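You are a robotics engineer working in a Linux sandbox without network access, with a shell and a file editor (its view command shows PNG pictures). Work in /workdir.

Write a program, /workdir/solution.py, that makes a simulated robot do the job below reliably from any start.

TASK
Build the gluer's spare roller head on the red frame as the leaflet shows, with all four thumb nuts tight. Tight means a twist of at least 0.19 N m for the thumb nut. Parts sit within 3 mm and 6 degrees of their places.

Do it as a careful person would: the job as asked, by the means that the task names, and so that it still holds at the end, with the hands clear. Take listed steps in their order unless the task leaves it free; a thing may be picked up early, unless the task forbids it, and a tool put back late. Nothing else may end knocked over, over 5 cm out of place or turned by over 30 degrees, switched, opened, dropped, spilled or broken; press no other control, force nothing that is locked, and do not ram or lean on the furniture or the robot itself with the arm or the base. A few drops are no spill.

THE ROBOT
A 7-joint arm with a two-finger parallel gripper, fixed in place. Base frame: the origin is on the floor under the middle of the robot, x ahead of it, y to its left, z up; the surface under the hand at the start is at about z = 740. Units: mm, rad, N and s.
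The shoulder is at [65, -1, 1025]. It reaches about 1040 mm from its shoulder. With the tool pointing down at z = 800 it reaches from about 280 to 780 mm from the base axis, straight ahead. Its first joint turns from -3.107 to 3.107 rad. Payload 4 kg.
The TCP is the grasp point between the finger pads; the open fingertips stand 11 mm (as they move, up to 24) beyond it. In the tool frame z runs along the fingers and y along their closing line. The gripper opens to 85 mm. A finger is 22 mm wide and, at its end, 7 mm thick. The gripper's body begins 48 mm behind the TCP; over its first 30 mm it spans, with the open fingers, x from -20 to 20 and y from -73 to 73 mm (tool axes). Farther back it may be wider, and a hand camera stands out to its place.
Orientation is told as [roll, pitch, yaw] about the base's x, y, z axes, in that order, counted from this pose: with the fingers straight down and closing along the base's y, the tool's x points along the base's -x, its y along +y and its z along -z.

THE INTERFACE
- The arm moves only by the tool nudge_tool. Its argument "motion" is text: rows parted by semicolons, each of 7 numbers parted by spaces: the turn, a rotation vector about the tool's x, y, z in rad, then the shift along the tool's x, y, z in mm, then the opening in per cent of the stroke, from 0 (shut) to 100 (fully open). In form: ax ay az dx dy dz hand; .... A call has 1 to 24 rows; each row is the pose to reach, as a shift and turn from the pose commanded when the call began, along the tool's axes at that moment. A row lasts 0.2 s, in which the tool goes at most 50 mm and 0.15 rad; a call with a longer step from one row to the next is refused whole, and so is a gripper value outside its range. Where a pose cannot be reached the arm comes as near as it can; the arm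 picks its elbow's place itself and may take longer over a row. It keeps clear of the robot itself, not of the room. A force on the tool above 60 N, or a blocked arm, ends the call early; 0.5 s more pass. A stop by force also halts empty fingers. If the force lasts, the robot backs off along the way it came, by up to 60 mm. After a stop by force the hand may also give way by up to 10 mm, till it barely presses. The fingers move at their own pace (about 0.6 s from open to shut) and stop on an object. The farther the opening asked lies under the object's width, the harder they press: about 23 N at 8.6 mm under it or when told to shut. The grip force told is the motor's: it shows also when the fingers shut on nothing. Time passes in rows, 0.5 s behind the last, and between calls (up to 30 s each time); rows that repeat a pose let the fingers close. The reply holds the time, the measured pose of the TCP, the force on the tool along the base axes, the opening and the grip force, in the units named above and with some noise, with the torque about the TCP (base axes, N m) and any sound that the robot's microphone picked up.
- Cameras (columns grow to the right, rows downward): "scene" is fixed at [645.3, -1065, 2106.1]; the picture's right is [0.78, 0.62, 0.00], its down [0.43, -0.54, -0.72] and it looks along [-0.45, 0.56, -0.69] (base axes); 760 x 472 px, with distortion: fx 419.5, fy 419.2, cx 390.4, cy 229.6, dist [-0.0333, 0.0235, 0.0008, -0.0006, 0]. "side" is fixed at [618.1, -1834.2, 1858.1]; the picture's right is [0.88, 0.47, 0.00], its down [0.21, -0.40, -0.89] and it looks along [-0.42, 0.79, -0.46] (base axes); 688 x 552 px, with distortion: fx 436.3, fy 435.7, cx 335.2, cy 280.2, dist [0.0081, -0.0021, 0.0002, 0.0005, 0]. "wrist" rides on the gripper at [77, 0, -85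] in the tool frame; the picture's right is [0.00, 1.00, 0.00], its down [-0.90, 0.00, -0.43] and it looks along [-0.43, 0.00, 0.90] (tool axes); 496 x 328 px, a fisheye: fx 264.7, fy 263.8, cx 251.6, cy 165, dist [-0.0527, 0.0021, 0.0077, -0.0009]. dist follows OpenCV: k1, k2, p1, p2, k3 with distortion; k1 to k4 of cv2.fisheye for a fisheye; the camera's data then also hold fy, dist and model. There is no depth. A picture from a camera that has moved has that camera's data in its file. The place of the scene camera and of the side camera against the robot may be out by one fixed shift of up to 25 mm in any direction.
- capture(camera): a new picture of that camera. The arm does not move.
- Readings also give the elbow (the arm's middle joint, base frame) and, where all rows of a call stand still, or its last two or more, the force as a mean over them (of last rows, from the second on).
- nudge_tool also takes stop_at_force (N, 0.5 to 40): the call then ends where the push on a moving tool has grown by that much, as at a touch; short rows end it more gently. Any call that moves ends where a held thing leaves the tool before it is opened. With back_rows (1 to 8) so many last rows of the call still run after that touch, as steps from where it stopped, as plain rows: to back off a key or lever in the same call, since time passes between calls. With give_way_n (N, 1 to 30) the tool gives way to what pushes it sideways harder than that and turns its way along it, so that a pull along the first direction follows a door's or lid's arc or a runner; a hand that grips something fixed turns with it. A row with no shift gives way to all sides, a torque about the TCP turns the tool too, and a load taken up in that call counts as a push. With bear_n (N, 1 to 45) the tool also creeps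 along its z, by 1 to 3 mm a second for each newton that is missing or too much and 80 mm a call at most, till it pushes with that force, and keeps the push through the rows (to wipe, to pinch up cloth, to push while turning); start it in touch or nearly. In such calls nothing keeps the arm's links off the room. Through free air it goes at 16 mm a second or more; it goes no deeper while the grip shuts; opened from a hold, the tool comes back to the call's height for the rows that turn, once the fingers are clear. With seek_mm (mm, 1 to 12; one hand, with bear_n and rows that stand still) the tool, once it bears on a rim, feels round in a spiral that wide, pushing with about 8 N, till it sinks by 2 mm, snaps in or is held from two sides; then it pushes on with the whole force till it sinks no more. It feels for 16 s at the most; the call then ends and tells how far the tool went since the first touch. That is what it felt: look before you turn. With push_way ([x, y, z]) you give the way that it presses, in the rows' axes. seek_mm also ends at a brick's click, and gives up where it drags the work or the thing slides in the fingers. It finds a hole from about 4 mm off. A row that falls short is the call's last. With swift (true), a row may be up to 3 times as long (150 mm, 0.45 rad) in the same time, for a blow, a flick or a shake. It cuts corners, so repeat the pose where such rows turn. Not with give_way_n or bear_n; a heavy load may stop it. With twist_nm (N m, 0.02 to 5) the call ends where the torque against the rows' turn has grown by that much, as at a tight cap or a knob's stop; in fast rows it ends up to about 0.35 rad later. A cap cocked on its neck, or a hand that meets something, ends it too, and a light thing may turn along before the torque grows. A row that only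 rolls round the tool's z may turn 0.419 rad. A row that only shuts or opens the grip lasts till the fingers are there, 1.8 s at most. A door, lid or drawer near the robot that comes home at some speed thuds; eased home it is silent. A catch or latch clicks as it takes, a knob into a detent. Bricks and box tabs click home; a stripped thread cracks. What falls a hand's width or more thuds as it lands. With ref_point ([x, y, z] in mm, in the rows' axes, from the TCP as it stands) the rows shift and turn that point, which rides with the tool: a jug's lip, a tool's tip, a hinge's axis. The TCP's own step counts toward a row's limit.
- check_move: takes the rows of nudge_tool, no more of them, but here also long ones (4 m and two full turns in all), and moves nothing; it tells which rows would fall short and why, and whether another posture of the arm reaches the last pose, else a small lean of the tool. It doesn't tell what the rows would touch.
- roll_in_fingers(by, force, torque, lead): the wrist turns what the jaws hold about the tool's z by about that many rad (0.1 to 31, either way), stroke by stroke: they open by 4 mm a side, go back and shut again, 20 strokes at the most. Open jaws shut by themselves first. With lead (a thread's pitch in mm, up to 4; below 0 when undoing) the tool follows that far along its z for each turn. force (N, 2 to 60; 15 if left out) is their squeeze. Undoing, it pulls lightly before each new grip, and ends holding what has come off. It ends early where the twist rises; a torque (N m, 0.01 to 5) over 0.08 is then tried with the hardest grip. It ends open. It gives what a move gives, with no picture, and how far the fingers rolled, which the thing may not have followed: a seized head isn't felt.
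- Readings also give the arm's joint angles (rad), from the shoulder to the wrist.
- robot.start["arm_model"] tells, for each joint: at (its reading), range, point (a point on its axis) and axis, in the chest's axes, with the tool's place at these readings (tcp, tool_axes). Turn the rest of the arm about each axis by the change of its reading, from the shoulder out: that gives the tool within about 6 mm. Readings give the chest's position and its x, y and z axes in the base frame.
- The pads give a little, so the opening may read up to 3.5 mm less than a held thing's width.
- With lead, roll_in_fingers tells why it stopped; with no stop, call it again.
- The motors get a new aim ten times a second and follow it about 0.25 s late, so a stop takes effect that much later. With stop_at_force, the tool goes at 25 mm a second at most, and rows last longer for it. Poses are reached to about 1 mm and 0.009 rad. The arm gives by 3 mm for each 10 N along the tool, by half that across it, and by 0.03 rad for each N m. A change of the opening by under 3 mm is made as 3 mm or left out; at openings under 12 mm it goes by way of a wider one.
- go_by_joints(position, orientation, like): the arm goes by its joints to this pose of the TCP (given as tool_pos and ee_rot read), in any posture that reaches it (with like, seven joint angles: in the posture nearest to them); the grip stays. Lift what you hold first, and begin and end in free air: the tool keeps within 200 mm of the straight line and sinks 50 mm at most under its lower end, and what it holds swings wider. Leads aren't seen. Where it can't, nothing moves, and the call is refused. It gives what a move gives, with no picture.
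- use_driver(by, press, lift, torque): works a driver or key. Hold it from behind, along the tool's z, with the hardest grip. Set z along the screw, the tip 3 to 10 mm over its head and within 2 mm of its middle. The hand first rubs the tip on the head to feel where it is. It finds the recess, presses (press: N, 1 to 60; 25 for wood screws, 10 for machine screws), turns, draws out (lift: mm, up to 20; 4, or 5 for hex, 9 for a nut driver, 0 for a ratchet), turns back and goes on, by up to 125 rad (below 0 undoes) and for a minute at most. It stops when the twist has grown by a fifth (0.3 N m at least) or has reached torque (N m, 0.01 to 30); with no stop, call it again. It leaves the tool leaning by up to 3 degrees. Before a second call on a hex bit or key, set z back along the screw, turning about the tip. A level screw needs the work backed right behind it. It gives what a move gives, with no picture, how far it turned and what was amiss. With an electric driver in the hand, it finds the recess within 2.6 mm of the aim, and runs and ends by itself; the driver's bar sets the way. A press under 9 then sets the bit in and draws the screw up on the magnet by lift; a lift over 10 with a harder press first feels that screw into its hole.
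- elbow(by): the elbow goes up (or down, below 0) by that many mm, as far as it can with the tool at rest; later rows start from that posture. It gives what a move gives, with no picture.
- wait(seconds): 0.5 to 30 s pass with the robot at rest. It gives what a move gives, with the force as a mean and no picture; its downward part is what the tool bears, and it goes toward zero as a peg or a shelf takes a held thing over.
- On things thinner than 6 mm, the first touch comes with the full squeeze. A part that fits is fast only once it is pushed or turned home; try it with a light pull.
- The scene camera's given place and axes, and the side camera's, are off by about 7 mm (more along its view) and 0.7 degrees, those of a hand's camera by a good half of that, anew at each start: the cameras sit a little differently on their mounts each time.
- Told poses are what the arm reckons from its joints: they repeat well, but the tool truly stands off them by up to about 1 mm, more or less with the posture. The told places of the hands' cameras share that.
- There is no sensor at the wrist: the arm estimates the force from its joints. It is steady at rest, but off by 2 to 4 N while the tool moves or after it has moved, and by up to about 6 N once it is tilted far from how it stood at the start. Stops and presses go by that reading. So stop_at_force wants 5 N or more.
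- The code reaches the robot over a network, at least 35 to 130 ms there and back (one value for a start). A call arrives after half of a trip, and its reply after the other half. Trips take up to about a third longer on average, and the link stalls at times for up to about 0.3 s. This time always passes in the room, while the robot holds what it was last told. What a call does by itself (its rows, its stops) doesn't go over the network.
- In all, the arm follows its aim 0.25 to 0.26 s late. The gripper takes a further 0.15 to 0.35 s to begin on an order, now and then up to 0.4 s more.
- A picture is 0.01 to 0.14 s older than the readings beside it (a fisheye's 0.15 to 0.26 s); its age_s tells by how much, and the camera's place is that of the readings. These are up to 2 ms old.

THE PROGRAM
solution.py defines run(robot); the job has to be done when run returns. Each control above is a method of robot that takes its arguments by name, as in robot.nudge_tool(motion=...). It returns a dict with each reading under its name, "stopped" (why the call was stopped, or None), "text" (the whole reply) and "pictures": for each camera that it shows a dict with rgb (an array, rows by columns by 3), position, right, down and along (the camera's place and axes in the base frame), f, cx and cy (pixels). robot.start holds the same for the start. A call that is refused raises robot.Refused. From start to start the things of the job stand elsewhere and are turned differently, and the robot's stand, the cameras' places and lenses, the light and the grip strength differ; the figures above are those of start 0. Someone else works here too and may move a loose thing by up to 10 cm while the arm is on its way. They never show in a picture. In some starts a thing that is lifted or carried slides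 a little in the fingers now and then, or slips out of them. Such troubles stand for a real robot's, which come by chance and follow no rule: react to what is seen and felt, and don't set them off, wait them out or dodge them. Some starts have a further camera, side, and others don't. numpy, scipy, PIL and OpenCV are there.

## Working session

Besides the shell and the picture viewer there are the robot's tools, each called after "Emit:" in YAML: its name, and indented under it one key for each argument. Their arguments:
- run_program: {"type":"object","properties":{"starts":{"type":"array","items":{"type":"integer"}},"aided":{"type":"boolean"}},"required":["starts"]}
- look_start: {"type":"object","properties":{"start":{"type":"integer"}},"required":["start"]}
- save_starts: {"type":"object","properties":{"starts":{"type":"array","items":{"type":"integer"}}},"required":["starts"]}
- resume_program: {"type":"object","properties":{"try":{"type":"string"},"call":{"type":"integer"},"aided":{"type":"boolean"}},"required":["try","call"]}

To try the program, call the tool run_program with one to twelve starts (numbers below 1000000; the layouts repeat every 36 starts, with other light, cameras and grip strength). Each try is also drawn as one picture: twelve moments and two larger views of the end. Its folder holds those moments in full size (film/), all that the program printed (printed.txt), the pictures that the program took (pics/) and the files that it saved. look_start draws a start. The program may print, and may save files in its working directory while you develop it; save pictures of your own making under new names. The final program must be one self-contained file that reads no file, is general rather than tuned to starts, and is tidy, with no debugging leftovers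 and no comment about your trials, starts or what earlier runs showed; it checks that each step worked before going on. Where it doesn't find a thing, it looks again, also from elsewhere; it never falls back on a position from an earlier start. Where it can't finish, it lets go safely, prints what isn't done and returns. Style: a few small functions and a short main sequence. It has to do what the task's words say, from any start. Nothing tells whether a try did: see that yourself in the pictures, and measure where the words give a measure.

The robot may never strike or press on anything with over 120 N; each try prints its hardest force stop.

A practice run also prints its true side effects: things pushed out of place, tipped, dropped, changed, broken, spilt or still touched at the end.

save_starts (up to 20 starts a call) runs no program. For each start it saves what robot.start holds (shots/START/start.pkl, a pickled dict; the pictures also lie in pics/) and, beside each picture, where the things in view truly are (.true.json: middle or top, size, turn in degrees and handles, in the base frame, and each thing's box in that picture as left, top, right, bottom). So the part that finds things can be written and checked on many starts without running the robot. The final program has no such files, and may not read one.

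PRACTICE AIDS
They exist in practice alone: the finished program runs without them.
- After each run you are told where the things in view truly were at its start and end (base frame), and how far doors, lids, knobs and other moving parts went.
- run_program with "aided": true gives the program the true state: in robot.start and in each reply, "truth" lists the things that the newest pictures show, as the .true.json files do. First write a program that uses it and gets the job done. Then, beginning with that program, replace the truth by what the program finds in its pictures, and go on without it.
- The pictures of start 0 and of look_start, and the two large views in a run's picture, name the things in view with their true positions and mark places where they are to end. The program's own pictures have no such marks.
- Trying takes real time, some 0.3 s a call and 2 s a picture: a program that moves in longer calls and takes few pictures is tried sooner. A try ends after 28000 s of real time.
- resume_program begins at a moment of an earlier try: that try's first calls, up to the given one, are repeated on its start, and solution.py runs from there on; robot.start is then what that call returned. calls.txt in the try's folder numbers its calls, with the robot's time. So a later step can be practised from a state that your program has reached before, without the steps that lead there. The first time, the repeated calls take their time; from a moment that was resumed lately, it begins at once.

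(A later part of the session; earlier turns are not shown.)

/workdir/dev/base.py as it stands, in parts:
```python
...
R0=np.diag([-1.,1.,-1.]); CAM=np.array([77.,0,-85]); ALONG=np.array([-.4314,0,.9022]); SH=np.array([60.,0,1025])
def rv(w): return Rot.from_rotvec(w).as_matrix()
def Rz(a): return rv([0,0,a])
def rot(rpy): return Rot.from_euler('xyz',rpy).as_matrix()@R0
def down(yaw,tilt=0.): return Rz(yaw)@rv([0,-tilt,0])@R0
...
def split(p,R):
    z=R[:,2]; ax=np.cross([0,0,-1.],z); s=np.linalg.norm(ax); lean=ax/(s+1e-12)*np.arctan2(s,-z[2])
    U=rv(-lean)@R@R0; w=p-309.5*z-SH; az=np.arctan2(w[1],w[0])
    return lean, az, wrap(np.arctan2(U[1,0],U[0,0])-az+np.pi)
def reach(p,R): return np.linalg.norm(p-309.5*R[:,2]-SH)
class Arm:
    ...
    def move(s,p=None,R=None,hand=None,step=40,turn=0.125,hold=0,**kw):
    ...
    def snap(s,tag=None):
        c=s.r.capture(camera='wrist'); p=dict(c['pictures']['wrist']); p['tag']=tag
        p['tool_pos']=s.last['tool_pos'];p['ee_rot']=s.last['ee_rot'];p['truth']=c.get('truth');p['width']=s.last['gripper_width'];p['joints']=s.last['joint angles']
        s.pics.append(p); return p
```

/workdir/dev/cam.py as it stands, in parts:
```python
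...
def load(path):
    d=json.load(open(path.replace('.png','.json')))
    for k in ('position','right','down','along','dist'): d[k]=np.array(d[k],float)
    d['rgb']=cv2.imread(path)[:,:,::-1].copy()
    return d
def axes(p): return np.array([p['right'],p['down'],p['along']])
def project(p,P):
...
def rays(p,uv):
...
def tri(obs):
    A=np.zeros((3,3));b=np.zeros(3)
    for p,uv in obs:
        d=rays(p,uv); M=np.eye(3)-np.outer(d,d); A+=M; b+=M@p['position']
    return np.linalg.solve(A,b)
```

View /workdir/pics/a.png

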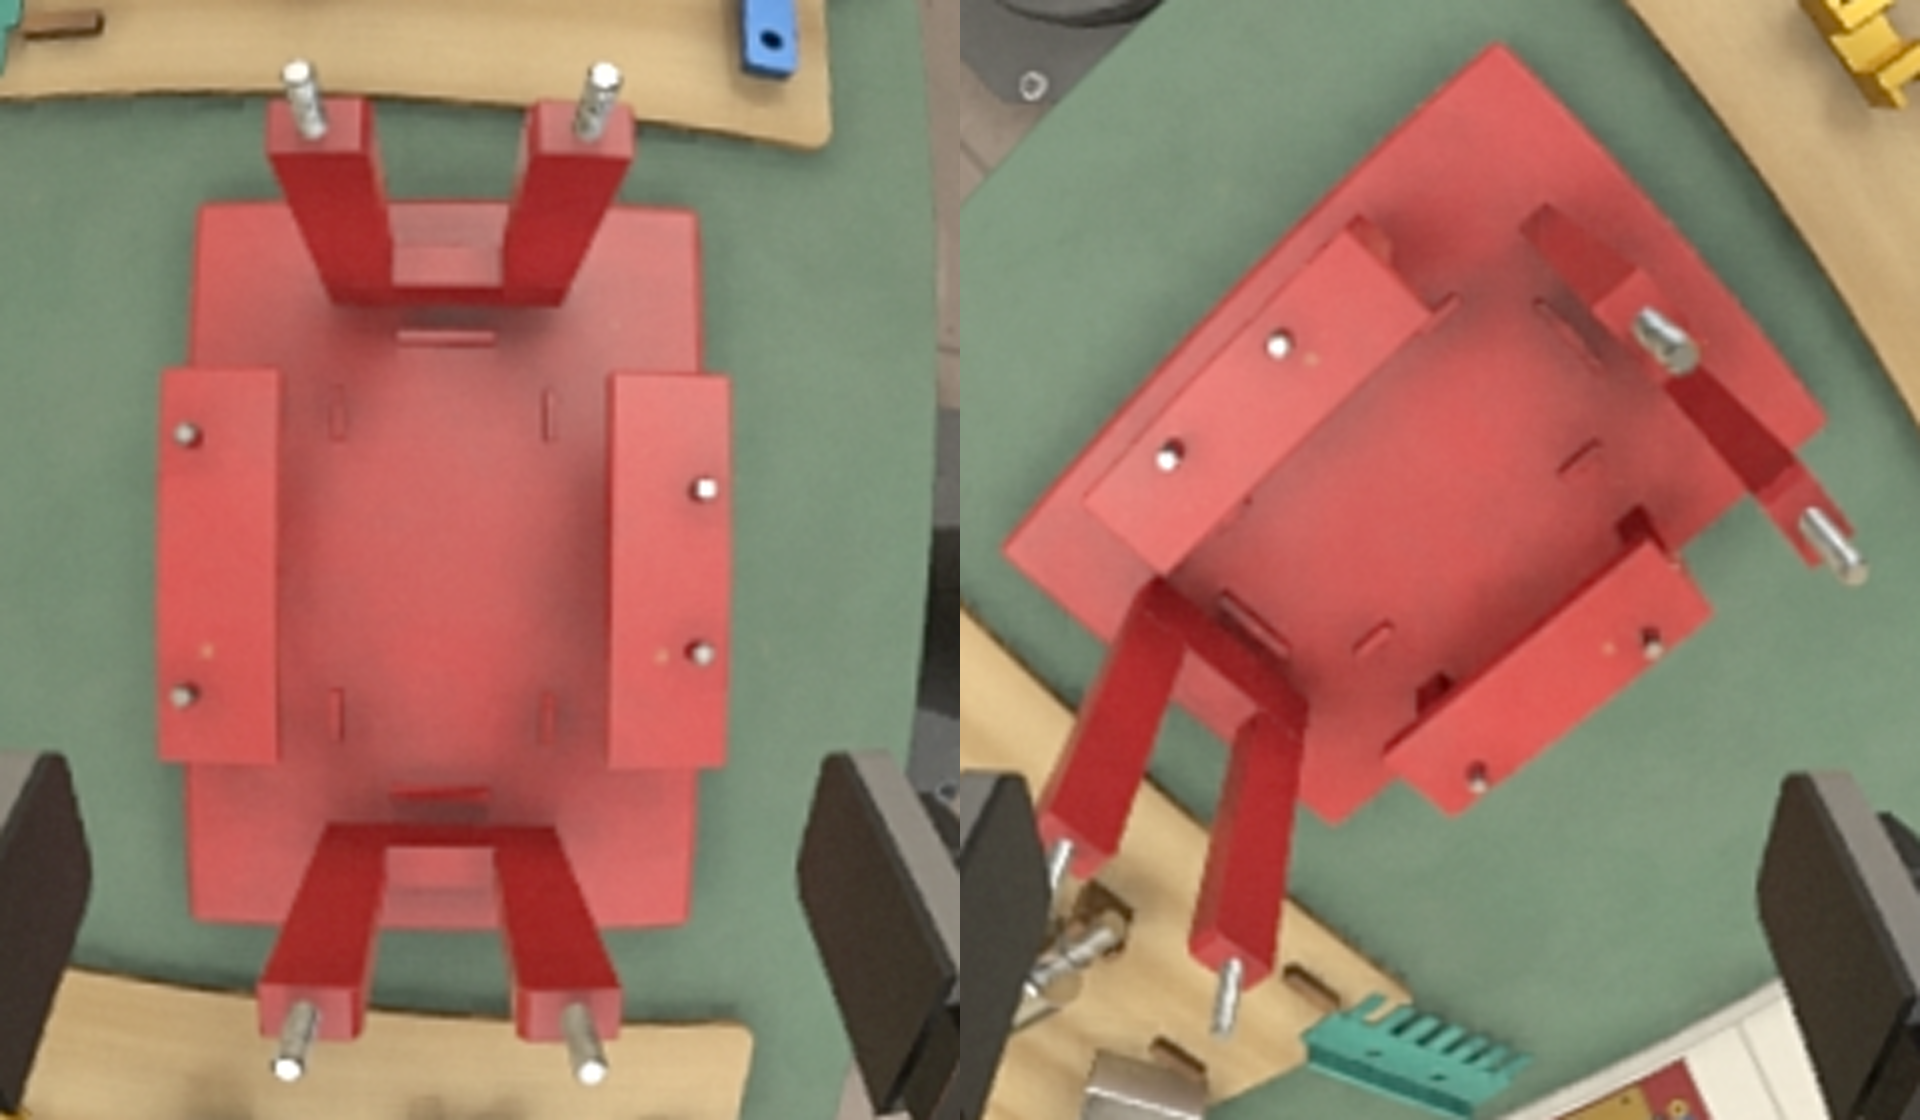

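View /workdir/pics/b.png

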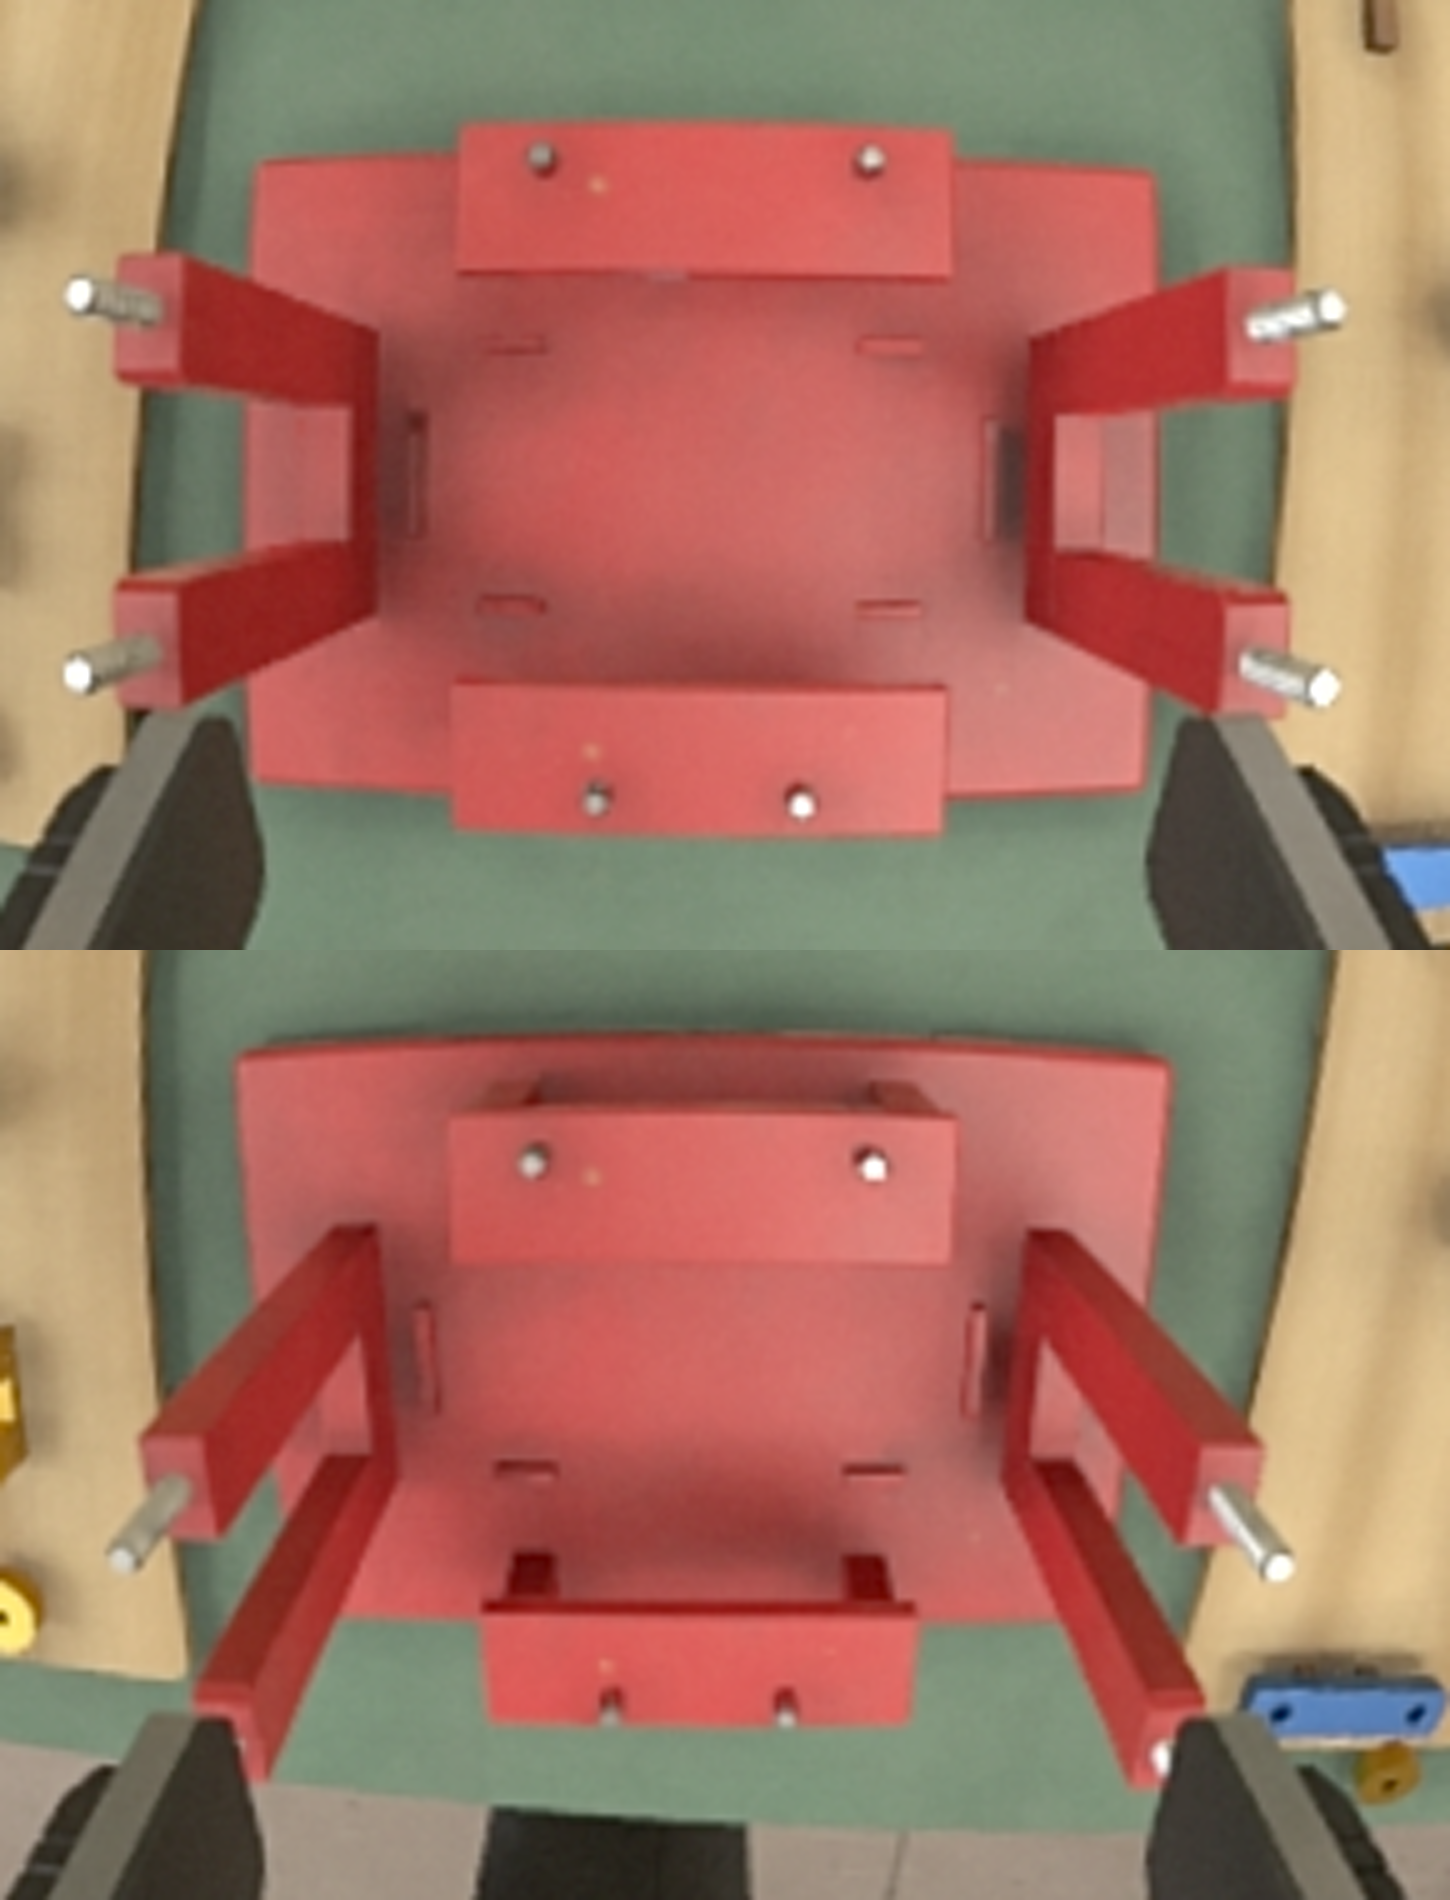

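```bash
cd /workdir; cat > dev/ba.py <<'E'
import sys,pickle; sys.path.insert(0,'dev')
from cam import *
from scipy.spatial.transform import Rotation as Rot
from scipy.optimize import least_squares
def fix(p,m):
    q=dict(p); A=axes(p); U,_,Vt=np.linalg.svd(A); A=U@Vt
    B=Rot.from_rotvec(np.array(m[3:6])/100).as_matrix().T@A
    q['position']=p['position']+np.array(m[:3])@A; q['right'],q['down'],q['along']=B
    if len(m)>6: q['f']=p['f']*(1+m[6]/100); q['fy']=p['fy']*(1+m[6]/100)
    if len(m)>7: q['cx']=p['cx']+m[7]; q['cy']=p['cy']+m[8]; q['dist']=p['dist']+[m[9]/100,0,0,0]
    return q
def calibrate(V,verbose=True):
    sift=cv2.SIFT_create(contrastThreshold=0.02); F=[]
    for v in V:
        g=cv2.resize(cv2.cvtColor(v['rgb'],cv2.COLOR_RGB2GRAY),None,fx=2,fy=2,interpolation=cv2.INTER_CUBIC)
        k,d=sift.detectAndCompute(g,None); uv=(np.array([x.pt for x in k])-0.25+0.5)/2-0.5
        ok=(uv[:,1]<205)|(abs(uv[:,0]-250)<70)&(uv[:,1]<300); F.append((uv[ok],d[ok]))
    bf=cv2.BFMatcher(); M=[]
    for i in range(len(V)):
        for j in range(i):
            if np.linalg.norm(V[i]['position']-V[j]['position'])>260: continue
            mm=[m for m,n in bf.knnMatch(F[i][1],F[j][1],k=2) if m.distance<0.7*n.distance]
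            if len(mm)>3: M.append((i,j,F[i][0][[m.queryIdx for m in mm]],F[j][0][[m.trainIdx for m in mm]]))
    def res(m):
        W=[fix(v,m) for v in V]; out=[]
        for i,j,a,b in M:
            d1,d2=rays(W[i],a),rays(W[j],b); t=W[j]['position']-W[i]['position']; t/=np.linalg.norm(t)
            n1=np.cross(t,d1);n2=np.cross(t,d2)
            out.append(265*np.sum(n1*d2,1)/np.sqrt(np.sum(n1**2,1)+np.sum(n2**2,1)))
        return np.concatenate(out)
    m=np.zeros(6)
    for sc in (3,1,.4): m=least_squares(res,m,loss='cauchy',f_scale=sc).x
    r=res(m); print('mount',m.round(2),len(r),np.median(abs(r)).round(3))
    if verbose:
        m2=least_squares(res,np.r_[m,0,0,0,0],loss='cauchy',f_scale=.4).x; print(m2.round(2),np.median(abs(res(m2))))
    return m
if __name__=='__main__':
    V=pickle.load(open(sys.argv[1],'rb')); m=calibrate(V)
    pickle.dump([fix(v,m) for v in V],open(sys.argv[1].replace('.pkl','_fixed.pkl'),'wb'))
E
time python3 dev/ba.py runs/005_start2/views.pkl
```

```text
mount [-0.07 -1.83  4.89 -0.55  0.57 -0.08] 18567 16.261
[ 0.   -1.58  4.2  -0.76  0.63 -0.09  0.15  0.2   0.64 -0.01] 16.227611429159452
real	1m4.269s
user	1m13.632s
sys	0m0.660s
```

```bash
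cd /workdir; python3 - <<'E'
import sys,pickle; sys.path.insert(0,'dev')
from cam import *
V=pickle.load(open('runs/005_start2/views_fixed.pkl','rb'))
a=lambda x,y:(110+(x+.5)/5-.5,70+(y+.5)/5-.5)
b=lambda x,y:(110+(x+.5)/5-.5,60+(y-950+.5)/5-.5)
y=np.radians(94);R=np.array([[np.cos(y),-np.sin(y),0],[np.sin(y),np.cos(y),0],[0,0,1]]);C=np.array([463,-18,740])
for n,p,q in [('wpin',(541,157),(533,1165)),('wpin',(872,158),(873,1166)),('npin',(596,801),(611,1712)),('npin',(800,803),(786,1712)),('stud',(80,295),(122,1557)),('stud',(1328,308),(1277,1568)),
 ('post',(1226,268),(1203,1447)),('post',(1292,272),(1258,1447)),('post',(1290,385),(1248,1530)),('post',(1226,385),(1185,1535)),('base',(259,163),(242,1062)),('base',(1156,177),(1170,1070)),
 ('shelf',(461,124),(451,1116)),('shelf',(951,132),(955,1120)),('shelf',(950,277),(950,1262)),('shelf2',(944,686),(915,1612)),('shelf2',(941,833),(911,1723)),('sill',(1055,413),(1042,1337)),('sill',(1053,551),(1031,1460)),('foot',(1032,338),(1029,1232)),('foot',(1026,620),(1003,1476)),
 ('lug',(988,420),(977,1305)),('lug',(988,541),(970,1417)),('lug',(860,609),(846,1476)),('lug',(921,609),(903,1476))]:
    P=tri([(V[10],a(*p)),(V[3],b(*q))]); print(n,((P-C)@R).round(1),(project(V[10],P)-a(*p)).round(1))
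E
```

```text
wpin [ 32.6 -61.9  79.1] [0. 0.]
wpin [-31.2 -62.5  79.8] [-0.1 -0. ]
npin [20.5 63.4 78.4] [-0.1 -0. ]
npin [-19.3  63.4  77.8] [-0. -0.]
stud [ 85.7 -25.  165.4] [-0.1 -0. ]
stud [-83.8 -25.4 166.4] [ 0.1 -0. ]
post [-78.4 -33.8 142.4] [ 0.2 -0. ]
post [-89.1 -33.8 142.5] [-0.7  0. ]
post [-91.4 -16.6 138.2] [ 0.4 -0. ]
post [-79.5 -16.2 139.1] [ 0.3 -0. ]
base [112.5 -77.   17.5] [0.5 0. ]
base [-112.2  -76.9   16.1] [-0.4  0. ]
shelf [ 49.7 -70.7  72.5] [0.4 0. ]
shelf [-48.2 -70.6  71.7] [-0.4  0. ]
shelf [-48.7 -40.9  69.6] [ 0.3 -0. ]
shelf2 [-48.3  41.3  69.9] [-0.2 -0. ]
shelf2 [-49.5  72.1  70.7] [0.4 0. ]
sill [-77.9 -15.2  41.2] [-0.1  0. ]
sill [-78.   15.7  42.4] [ 0.2 -0. ]
foot [-78.3 -34.2  18.3] [-0.  0.]
foot [-79.6  34.9  11.7] [-0. -0.]
lug [-67.5 -14.1  16. ] [-0.3 -0. ]
lug [-67.6  14.9  18.8] [-0.2 -0. ]
lug [-36.6  31.2  20.3] [-0.3 -0. ]
lug [-51.3  31.2  20. ] [-0.2 -0. ]
```

View /workdir/runs/005_start2/film.png

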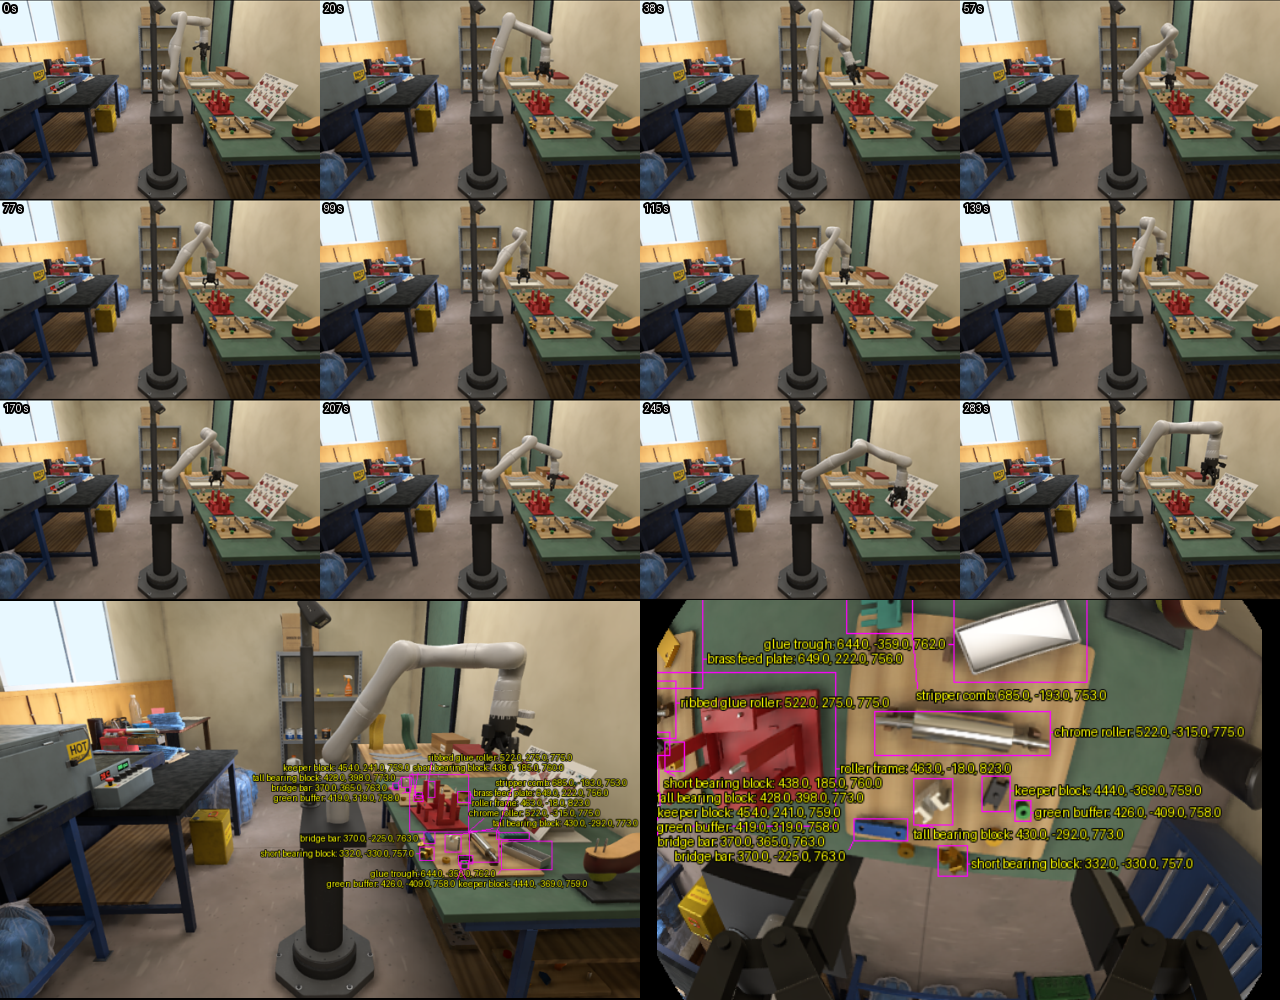

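```bash
cd /workdir; ls -la runs/005_start2/film; python3 - <<'E'
import pickle
V=pickle.load(open('runs/005_start2/views.pkl','rb'))
S=set()
for v in V:
    for t in v['truth']:
        if t['name'] not in S or 'nut' in t['name']:
            k=(t['name'],tuple(t['centre']))
            if k not in S and 'nut' in t['name']: print(t)
            S.add(k); S.add(t['name'])
print([s for s in S if isinstance(s,str)])
E
```

```text
total 3392
drwxr-xr-x 2 agent agent   4096 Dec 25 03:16 .
drwxr-xr-x 4 agent agent   4096 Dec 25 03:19 ..
-rw-r--r-- 1 agent agent 298671 Jan  1  1970 00_0s.png
-rw-r--r-- 1 agent agent 283012 Jan  1  1970 01_20s.png
-rw-r--r-- 1 agent agent 283275 Jan  1  1970 02_38s.png
-rw-r--r-- 1 agent agent 282769 Jan  1  1970 03_57s.png
-rw-r--r-- 1 agent agent 283021 Jan  1  1970 04_77s.png
-rw-r--r-- 1 agent agent 282784 Jan  1  1970 05_99s.png
-rw-r--r-- 1 agent agent 282890 Jan  1  1970 06_115s.png
-rw-r--r-- 1 agent agent 282995 Jan  1  1970 07_139s.png
-rw-r--r-- 1 agent agent 282914 Jan  1  1970 08_170s.png
-rw-r--r-- 1 agent agent 283025 Jan  1  1970 09_207s.png
-rw-r--r-- 1 agent agent 281698 Jan  1  1970 10_245s.png
-rw-r--r-- 1 agent agent 301563 Jan  1  1970 11_283s.png
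['green buffer', 'brass feed plate', 'tall bearing block', 'keeper block', 'glue trough', 'bridge bar', 'roller frame', 'ribbed glue roller', 'short bearing block', 'chrome roller', 'stripper comb']
```

```bash
cd /workdir; cat dev/base.py > solution.py; cat >> solution.py <<'E'
def run(robot):
    a=Arm(robot)
    T=robot.start['truth']
    def look(P,dist,yaw,tilt,tag,zmin):
        R=down(yaw,tilt); p=P-R@ALONG*dist-R@CAM
        if abs(split(p,R)[2])>2.85 or reach(p,R)>725 or p[2]<zmin or np.hypot(p[0]-60,p[1])<230: print('skip',tag,round(yaw,2),round(tilt,2),p.round()); return
        a.move(a.p+[0,0,max(0,zmin+90-a.p[2])]); a.move(np.r_[p[:2],a.p[2]],R)
        a.move(p,R,hold=1); a.snap(tag)
    def pos(n):
        t=max([t for t in T if t['name']==n],key=lambda t:t['centre'][1]); return np.array(t['centre']),np.radians(t['yaw'])
    a.move([a.p[0],a.p[1],1100],down(np.pi/2+.6))
    P,y=pos('tall bearing block')
    look(P,160,y,.5,'tall',812); look(P,160,y+np.pi/2+.3,.5,'tall',812);look(P,160,y-np.pi/4,.5,'tall',812)
    P,y=pos('bridge bar'); look(P,165,.9,.5,'bar',812)
    P,y=pos('short bearing block')
    look(P,170,y,.5,'short',800); look(P,160,y+np.pi/2+.7,.4,'short',800); look(P,150,y+np.pi,-.2,'short',790);look(P,150,y,-.2,'short',790)
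    P,y=pos('keeper block')
    look(P,170,y+np.pi,.5,'keeper',810);look(P,150,y,-.2,'keeper',790)
    P,y=pos('ribbed glue roller')
    for d in (-85,85): look(P+[0,d,0],165,np.pi,0.0,'roller',835);look(P+[0,d,0],165,np.pi,-0.44,'roller',835)
    a.move([a.p[0],a.p[1],1020])
    F,fy=pos('roller frame'); C=F+Rz(fy)@[84,0,60]
    for k in (1,2,3): look(C,150,fy+k*np.pi/2-np.pi/2+(.5 if k==3 else 0),0.2,'tower',925)
    look(F+[0,0,-20],230,fy,.45,'frameside',900);look(F+[0,0,-20],230,fy+np.pi/2,.45,'frameside',900)
    a.move([a.p[0],a.p[1],1050]); a.move([480,-300,1050],down(-.6-np.pi)); a.move([200,-520,1050],down(-1.2-np.pi))
    S=[]
    for yaw in (np.pi/2,np.pi,0.):
        R=rv([-.37,0,0])@Rz(yaw)@R0
        a.move([20,-785,990],R,hold=1)
        for h in ((100,70,25,0) if yaw==np.pi/2 else (100,25)):
            a.move(hand=h,hold=4); p=a.snap('hand%d'%h)
            c=dict(robot.capture(camera='scene')['pictures']['scene']); c['tool_pos']=a.last['tool_pos'];c['ee_rot']=a.last['ee_rot'];c['width']=a.last['gripper_width']; S.append(c)
    pickle.dump(a.pics,open('views.pkl','wb'));pickle.dump(S,open('scene.pkl','wb'))
E
```

```text
(no output)
```

Emit:
run_program:
  starts: [2]
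  aided: true

```text
start 2: the program ran to its end; ended at 163 s after 103 calls; force stops 0; side effects: none; picture: runs/006_start2/film.png
truly, at the start (base frame, mm): roller frame middle [463.0, -18.0, 823.0], turned 94.0 degrees; glue trough middle [644.0, -359.0, 762.0], turned -60.0 degrees; short bearing block middle [438.0, 185.0, 760.0], turned -90.0 degrees; tall bearing block middle [428.0, 398.0, 773.0], turned -78.0 degrees; keeper block middle [454.0, 241.0, 759.0], turned 152.0 degrees; green buffer middle [419.0, 319.0, 758.0], turned 58.0 degrees; bridge bar middle [370.0, 365.0, 763.0], turned 0.0 degrees; short bearing block middle [332.0, -330.0, 757.0], turned -51.0 degrees; tall bearing block middle [430.0, -292.0, 773.0], turned 48.0 degrees; keeper block middle [444.0, -369.0, 759.0], turned 77.0 degrees; green buffer middle [426.0, -409.0, 758.0], turned -92.0 degrees; bridge bar middle [370.0, -225.0, 763.0], turned 0.0 degrees; ribbed glue roller middle [522.0, 275.0, 775.0], turned -90.0 degrees; chrome roller middle [522.0, -315.0, 775.0], turned -90.0 degrees; brass feed plate middle [649.0, 222.0, 756.0], turned -130.0 degrees; stripper comb middle [685.0, -193.0, 753.0], turned -170.0 degrees
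truly, at the end (base frame, mm): roller frame middle [463.0, -18.0, 823.0], turned 94.0 degrees; glue trough middle [644.0, -359.0, 762.0], turned -60.0 degrees; short bearing block middle [438.0, 185.0, 760.0], turned -90.0 degrees; tall bearing block middle [428.0, 398.0, 773.0], turned -78.0 degrees; keeper block middle [454.0, 241.0, 759.0], turned 152.0 degrees; green buffer middle [419.0, 319.0, 758.0], turned 58.0 degrees; bridge bar middle [370.0, 365.0, 763.0], turned 0.0 degrees; short bearing block middle [332.0, -330.0, 757.0], turned -51.0 degrees; tall bearing block middle [430.0, -292.0, 773.0], turned 48.0 degrees; keeper block middle [444.0, -369.0, 759.0], turned 77.0 degrees; green buffer middle [426.0, -409.0, 758.0], turned -92.0 degrees; bridge bar middle [370.0, -225.0, 763.0], turned 0.0 degrees; ribbed glue roller middle [522.0, 275.0, 775.0], turned -90.0 degrees; chrome roller middle [522.0, -315.0, 775.0], turned -90.0 degrees; brass feed plate middle [649.0, 222.0, 756.0], turned -130.0 degrees; stripper comb middle [685.0, -193.0, 753.0], turned -170.0 degrees
STOP [ 418.2  401.8 1100. ] time: 13.9
tool_pos: [416.5, 396.6, 1101.0]
ee_rot: [0.185, -0.38, -1.791]
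wrist_force: [-0.5, 1.1, -0.1]
ft_torque: [0.0, -0.13, 0.03]
gripper_width: 85.1
gripper_force: 0.0
joint angles: [1.115, 0.82, 0.405, 0.539, 0.072, 2.051, 0.616]
elbow: [202.2, 274.9, 1310.1]
out of reach, approached as far as the arm can: row 24 (row 24: joint 6 at its end (1 is at the shoulder); short by 6.0 mm and 0.105 rad)
joints allow a turn about the tool's z of: [3.84, -2.443]
chest position: [0.0, -0.0, 1024.9]
chest axes: [[1.0, 0.0, 0.0], [0.0, 1.0, 0.0], [0.0, 0.0, 1.0]]
skip bar 0.9 0.5 [354. 345. 822.]
skip roller 3.14 -0.44 [490. 190. 830.]
skip roller 3.14 -0.44 [490. 360. 830.]
```

```bash
cd /workdir; cat > dev/show.py <<'E'
import cv2,numpy as np
def sheet(ims,n):
    h=max(i.shape[0] for i in ims);w=max(i.shape[1] for i in ims)
    ims=[np.pad(i,((0,h-i.shape[0]),(0,w-i.shape[1]),(0,0))) for i in ims]
    ims=ims+[ims[0]*0]*(-len(ims)%n)
    return np.vstack([np.hstack(ims[i:i+n]) for i in range(0,len(ims),n)])
def zoom(v,x0,y0,w,h,s,g=1.):
    im=v['rgb'][y0:y0+h,x0:x0+w,::-1].astype(np.float32)
    return cv2.resize((255*(im/255)**g).astype(np.uint8),None,fx=s,fy=s,interpolation=cv2.INTER_CUBIC)
E
python3 - <<'E'
import sys,pickle; sys.path.insert(0,'dev')
from cam import *; from show import *; from base import *
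V=pickle.load(open('runs/006_start2/views.pkl','rb'));S=pickle.load(open('runs/006_start2/scene.pkl','rb'))
print([(i,v['tag']) for i,v in enumerate(V)])
cv2.imwrite('pics/a.png',sheet([zoom(v,190,100,125,125,5,.8) for v in V[:9]],3))
cv2.imwrite('pics/b.png',sheet([zoom(v,130,50,240,230,2.7,.8) for v in V[9:16]],3))
out=[]
for c in S:
    R=rot(c['ee_rot']);p=np.array(c['tool_pos']); print(c['width'],project(c,p))
    # rectify to the tool plane facing the camera
    u=R[:,1] if abs(R[0,1])>.7 else R[:,0]
    X,Z=np.meshgrid(np.arange(-130,130,.5),np.arange(-250,50,.5))
    m=project(c,p+X[...,None]*u+Z[...,None]*R[:,2]).astype(np.float32)
    im=cv2.remap((255*(c['rgb'][:,:,::-1]/255.)**.6).astype(np.uint8),m[...,0],m[...,1],cv2.INTER_CUBIC)
    for k in range(-120,130,20):
        for j in range(-240,50,20): cv2.circle(im,(2*(k+130),2*(j+250)),2 if k*j==0 else 1,(0,0,255),-1)
    out.append(im)
cv2.imwrite('pics/c.png',sheet(out,4))
E
```

```text
[(0, 'tall'), (1, 'tall'), (2, 'tall'), (3, 'short'), (4, 'short'), (5, 'short'), (6, 'short'), (7, 'keeper'), (8, 'keeper'), (9, 'roller'), (10, 'roller'), (11, 'tower'), (12, 'tower'), (13, 'tower'), (14, 'frameside'), (15, 'frameside'), (16, 'hand100'), (17, 'hand70'), (18, 'hand25'), (19, 'hand0'), (20, 'hand100'), (21, 'hand25'), (22, 'hand100'), (23, 'hand25')]
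85.1 [398.67049743 315.88253681]
60.0 [398.67049743 315.88253681]
21.2 [398.67049743 315.88253681]
0.0 [398.67049743 315.88253681]
84.9 [398.85692998 315.81390216]
21.6 [398.85692998 315.81390216]
85.1 [398.72815134 315.87238916]
21.6 [398.72815134 315.87238916]
```

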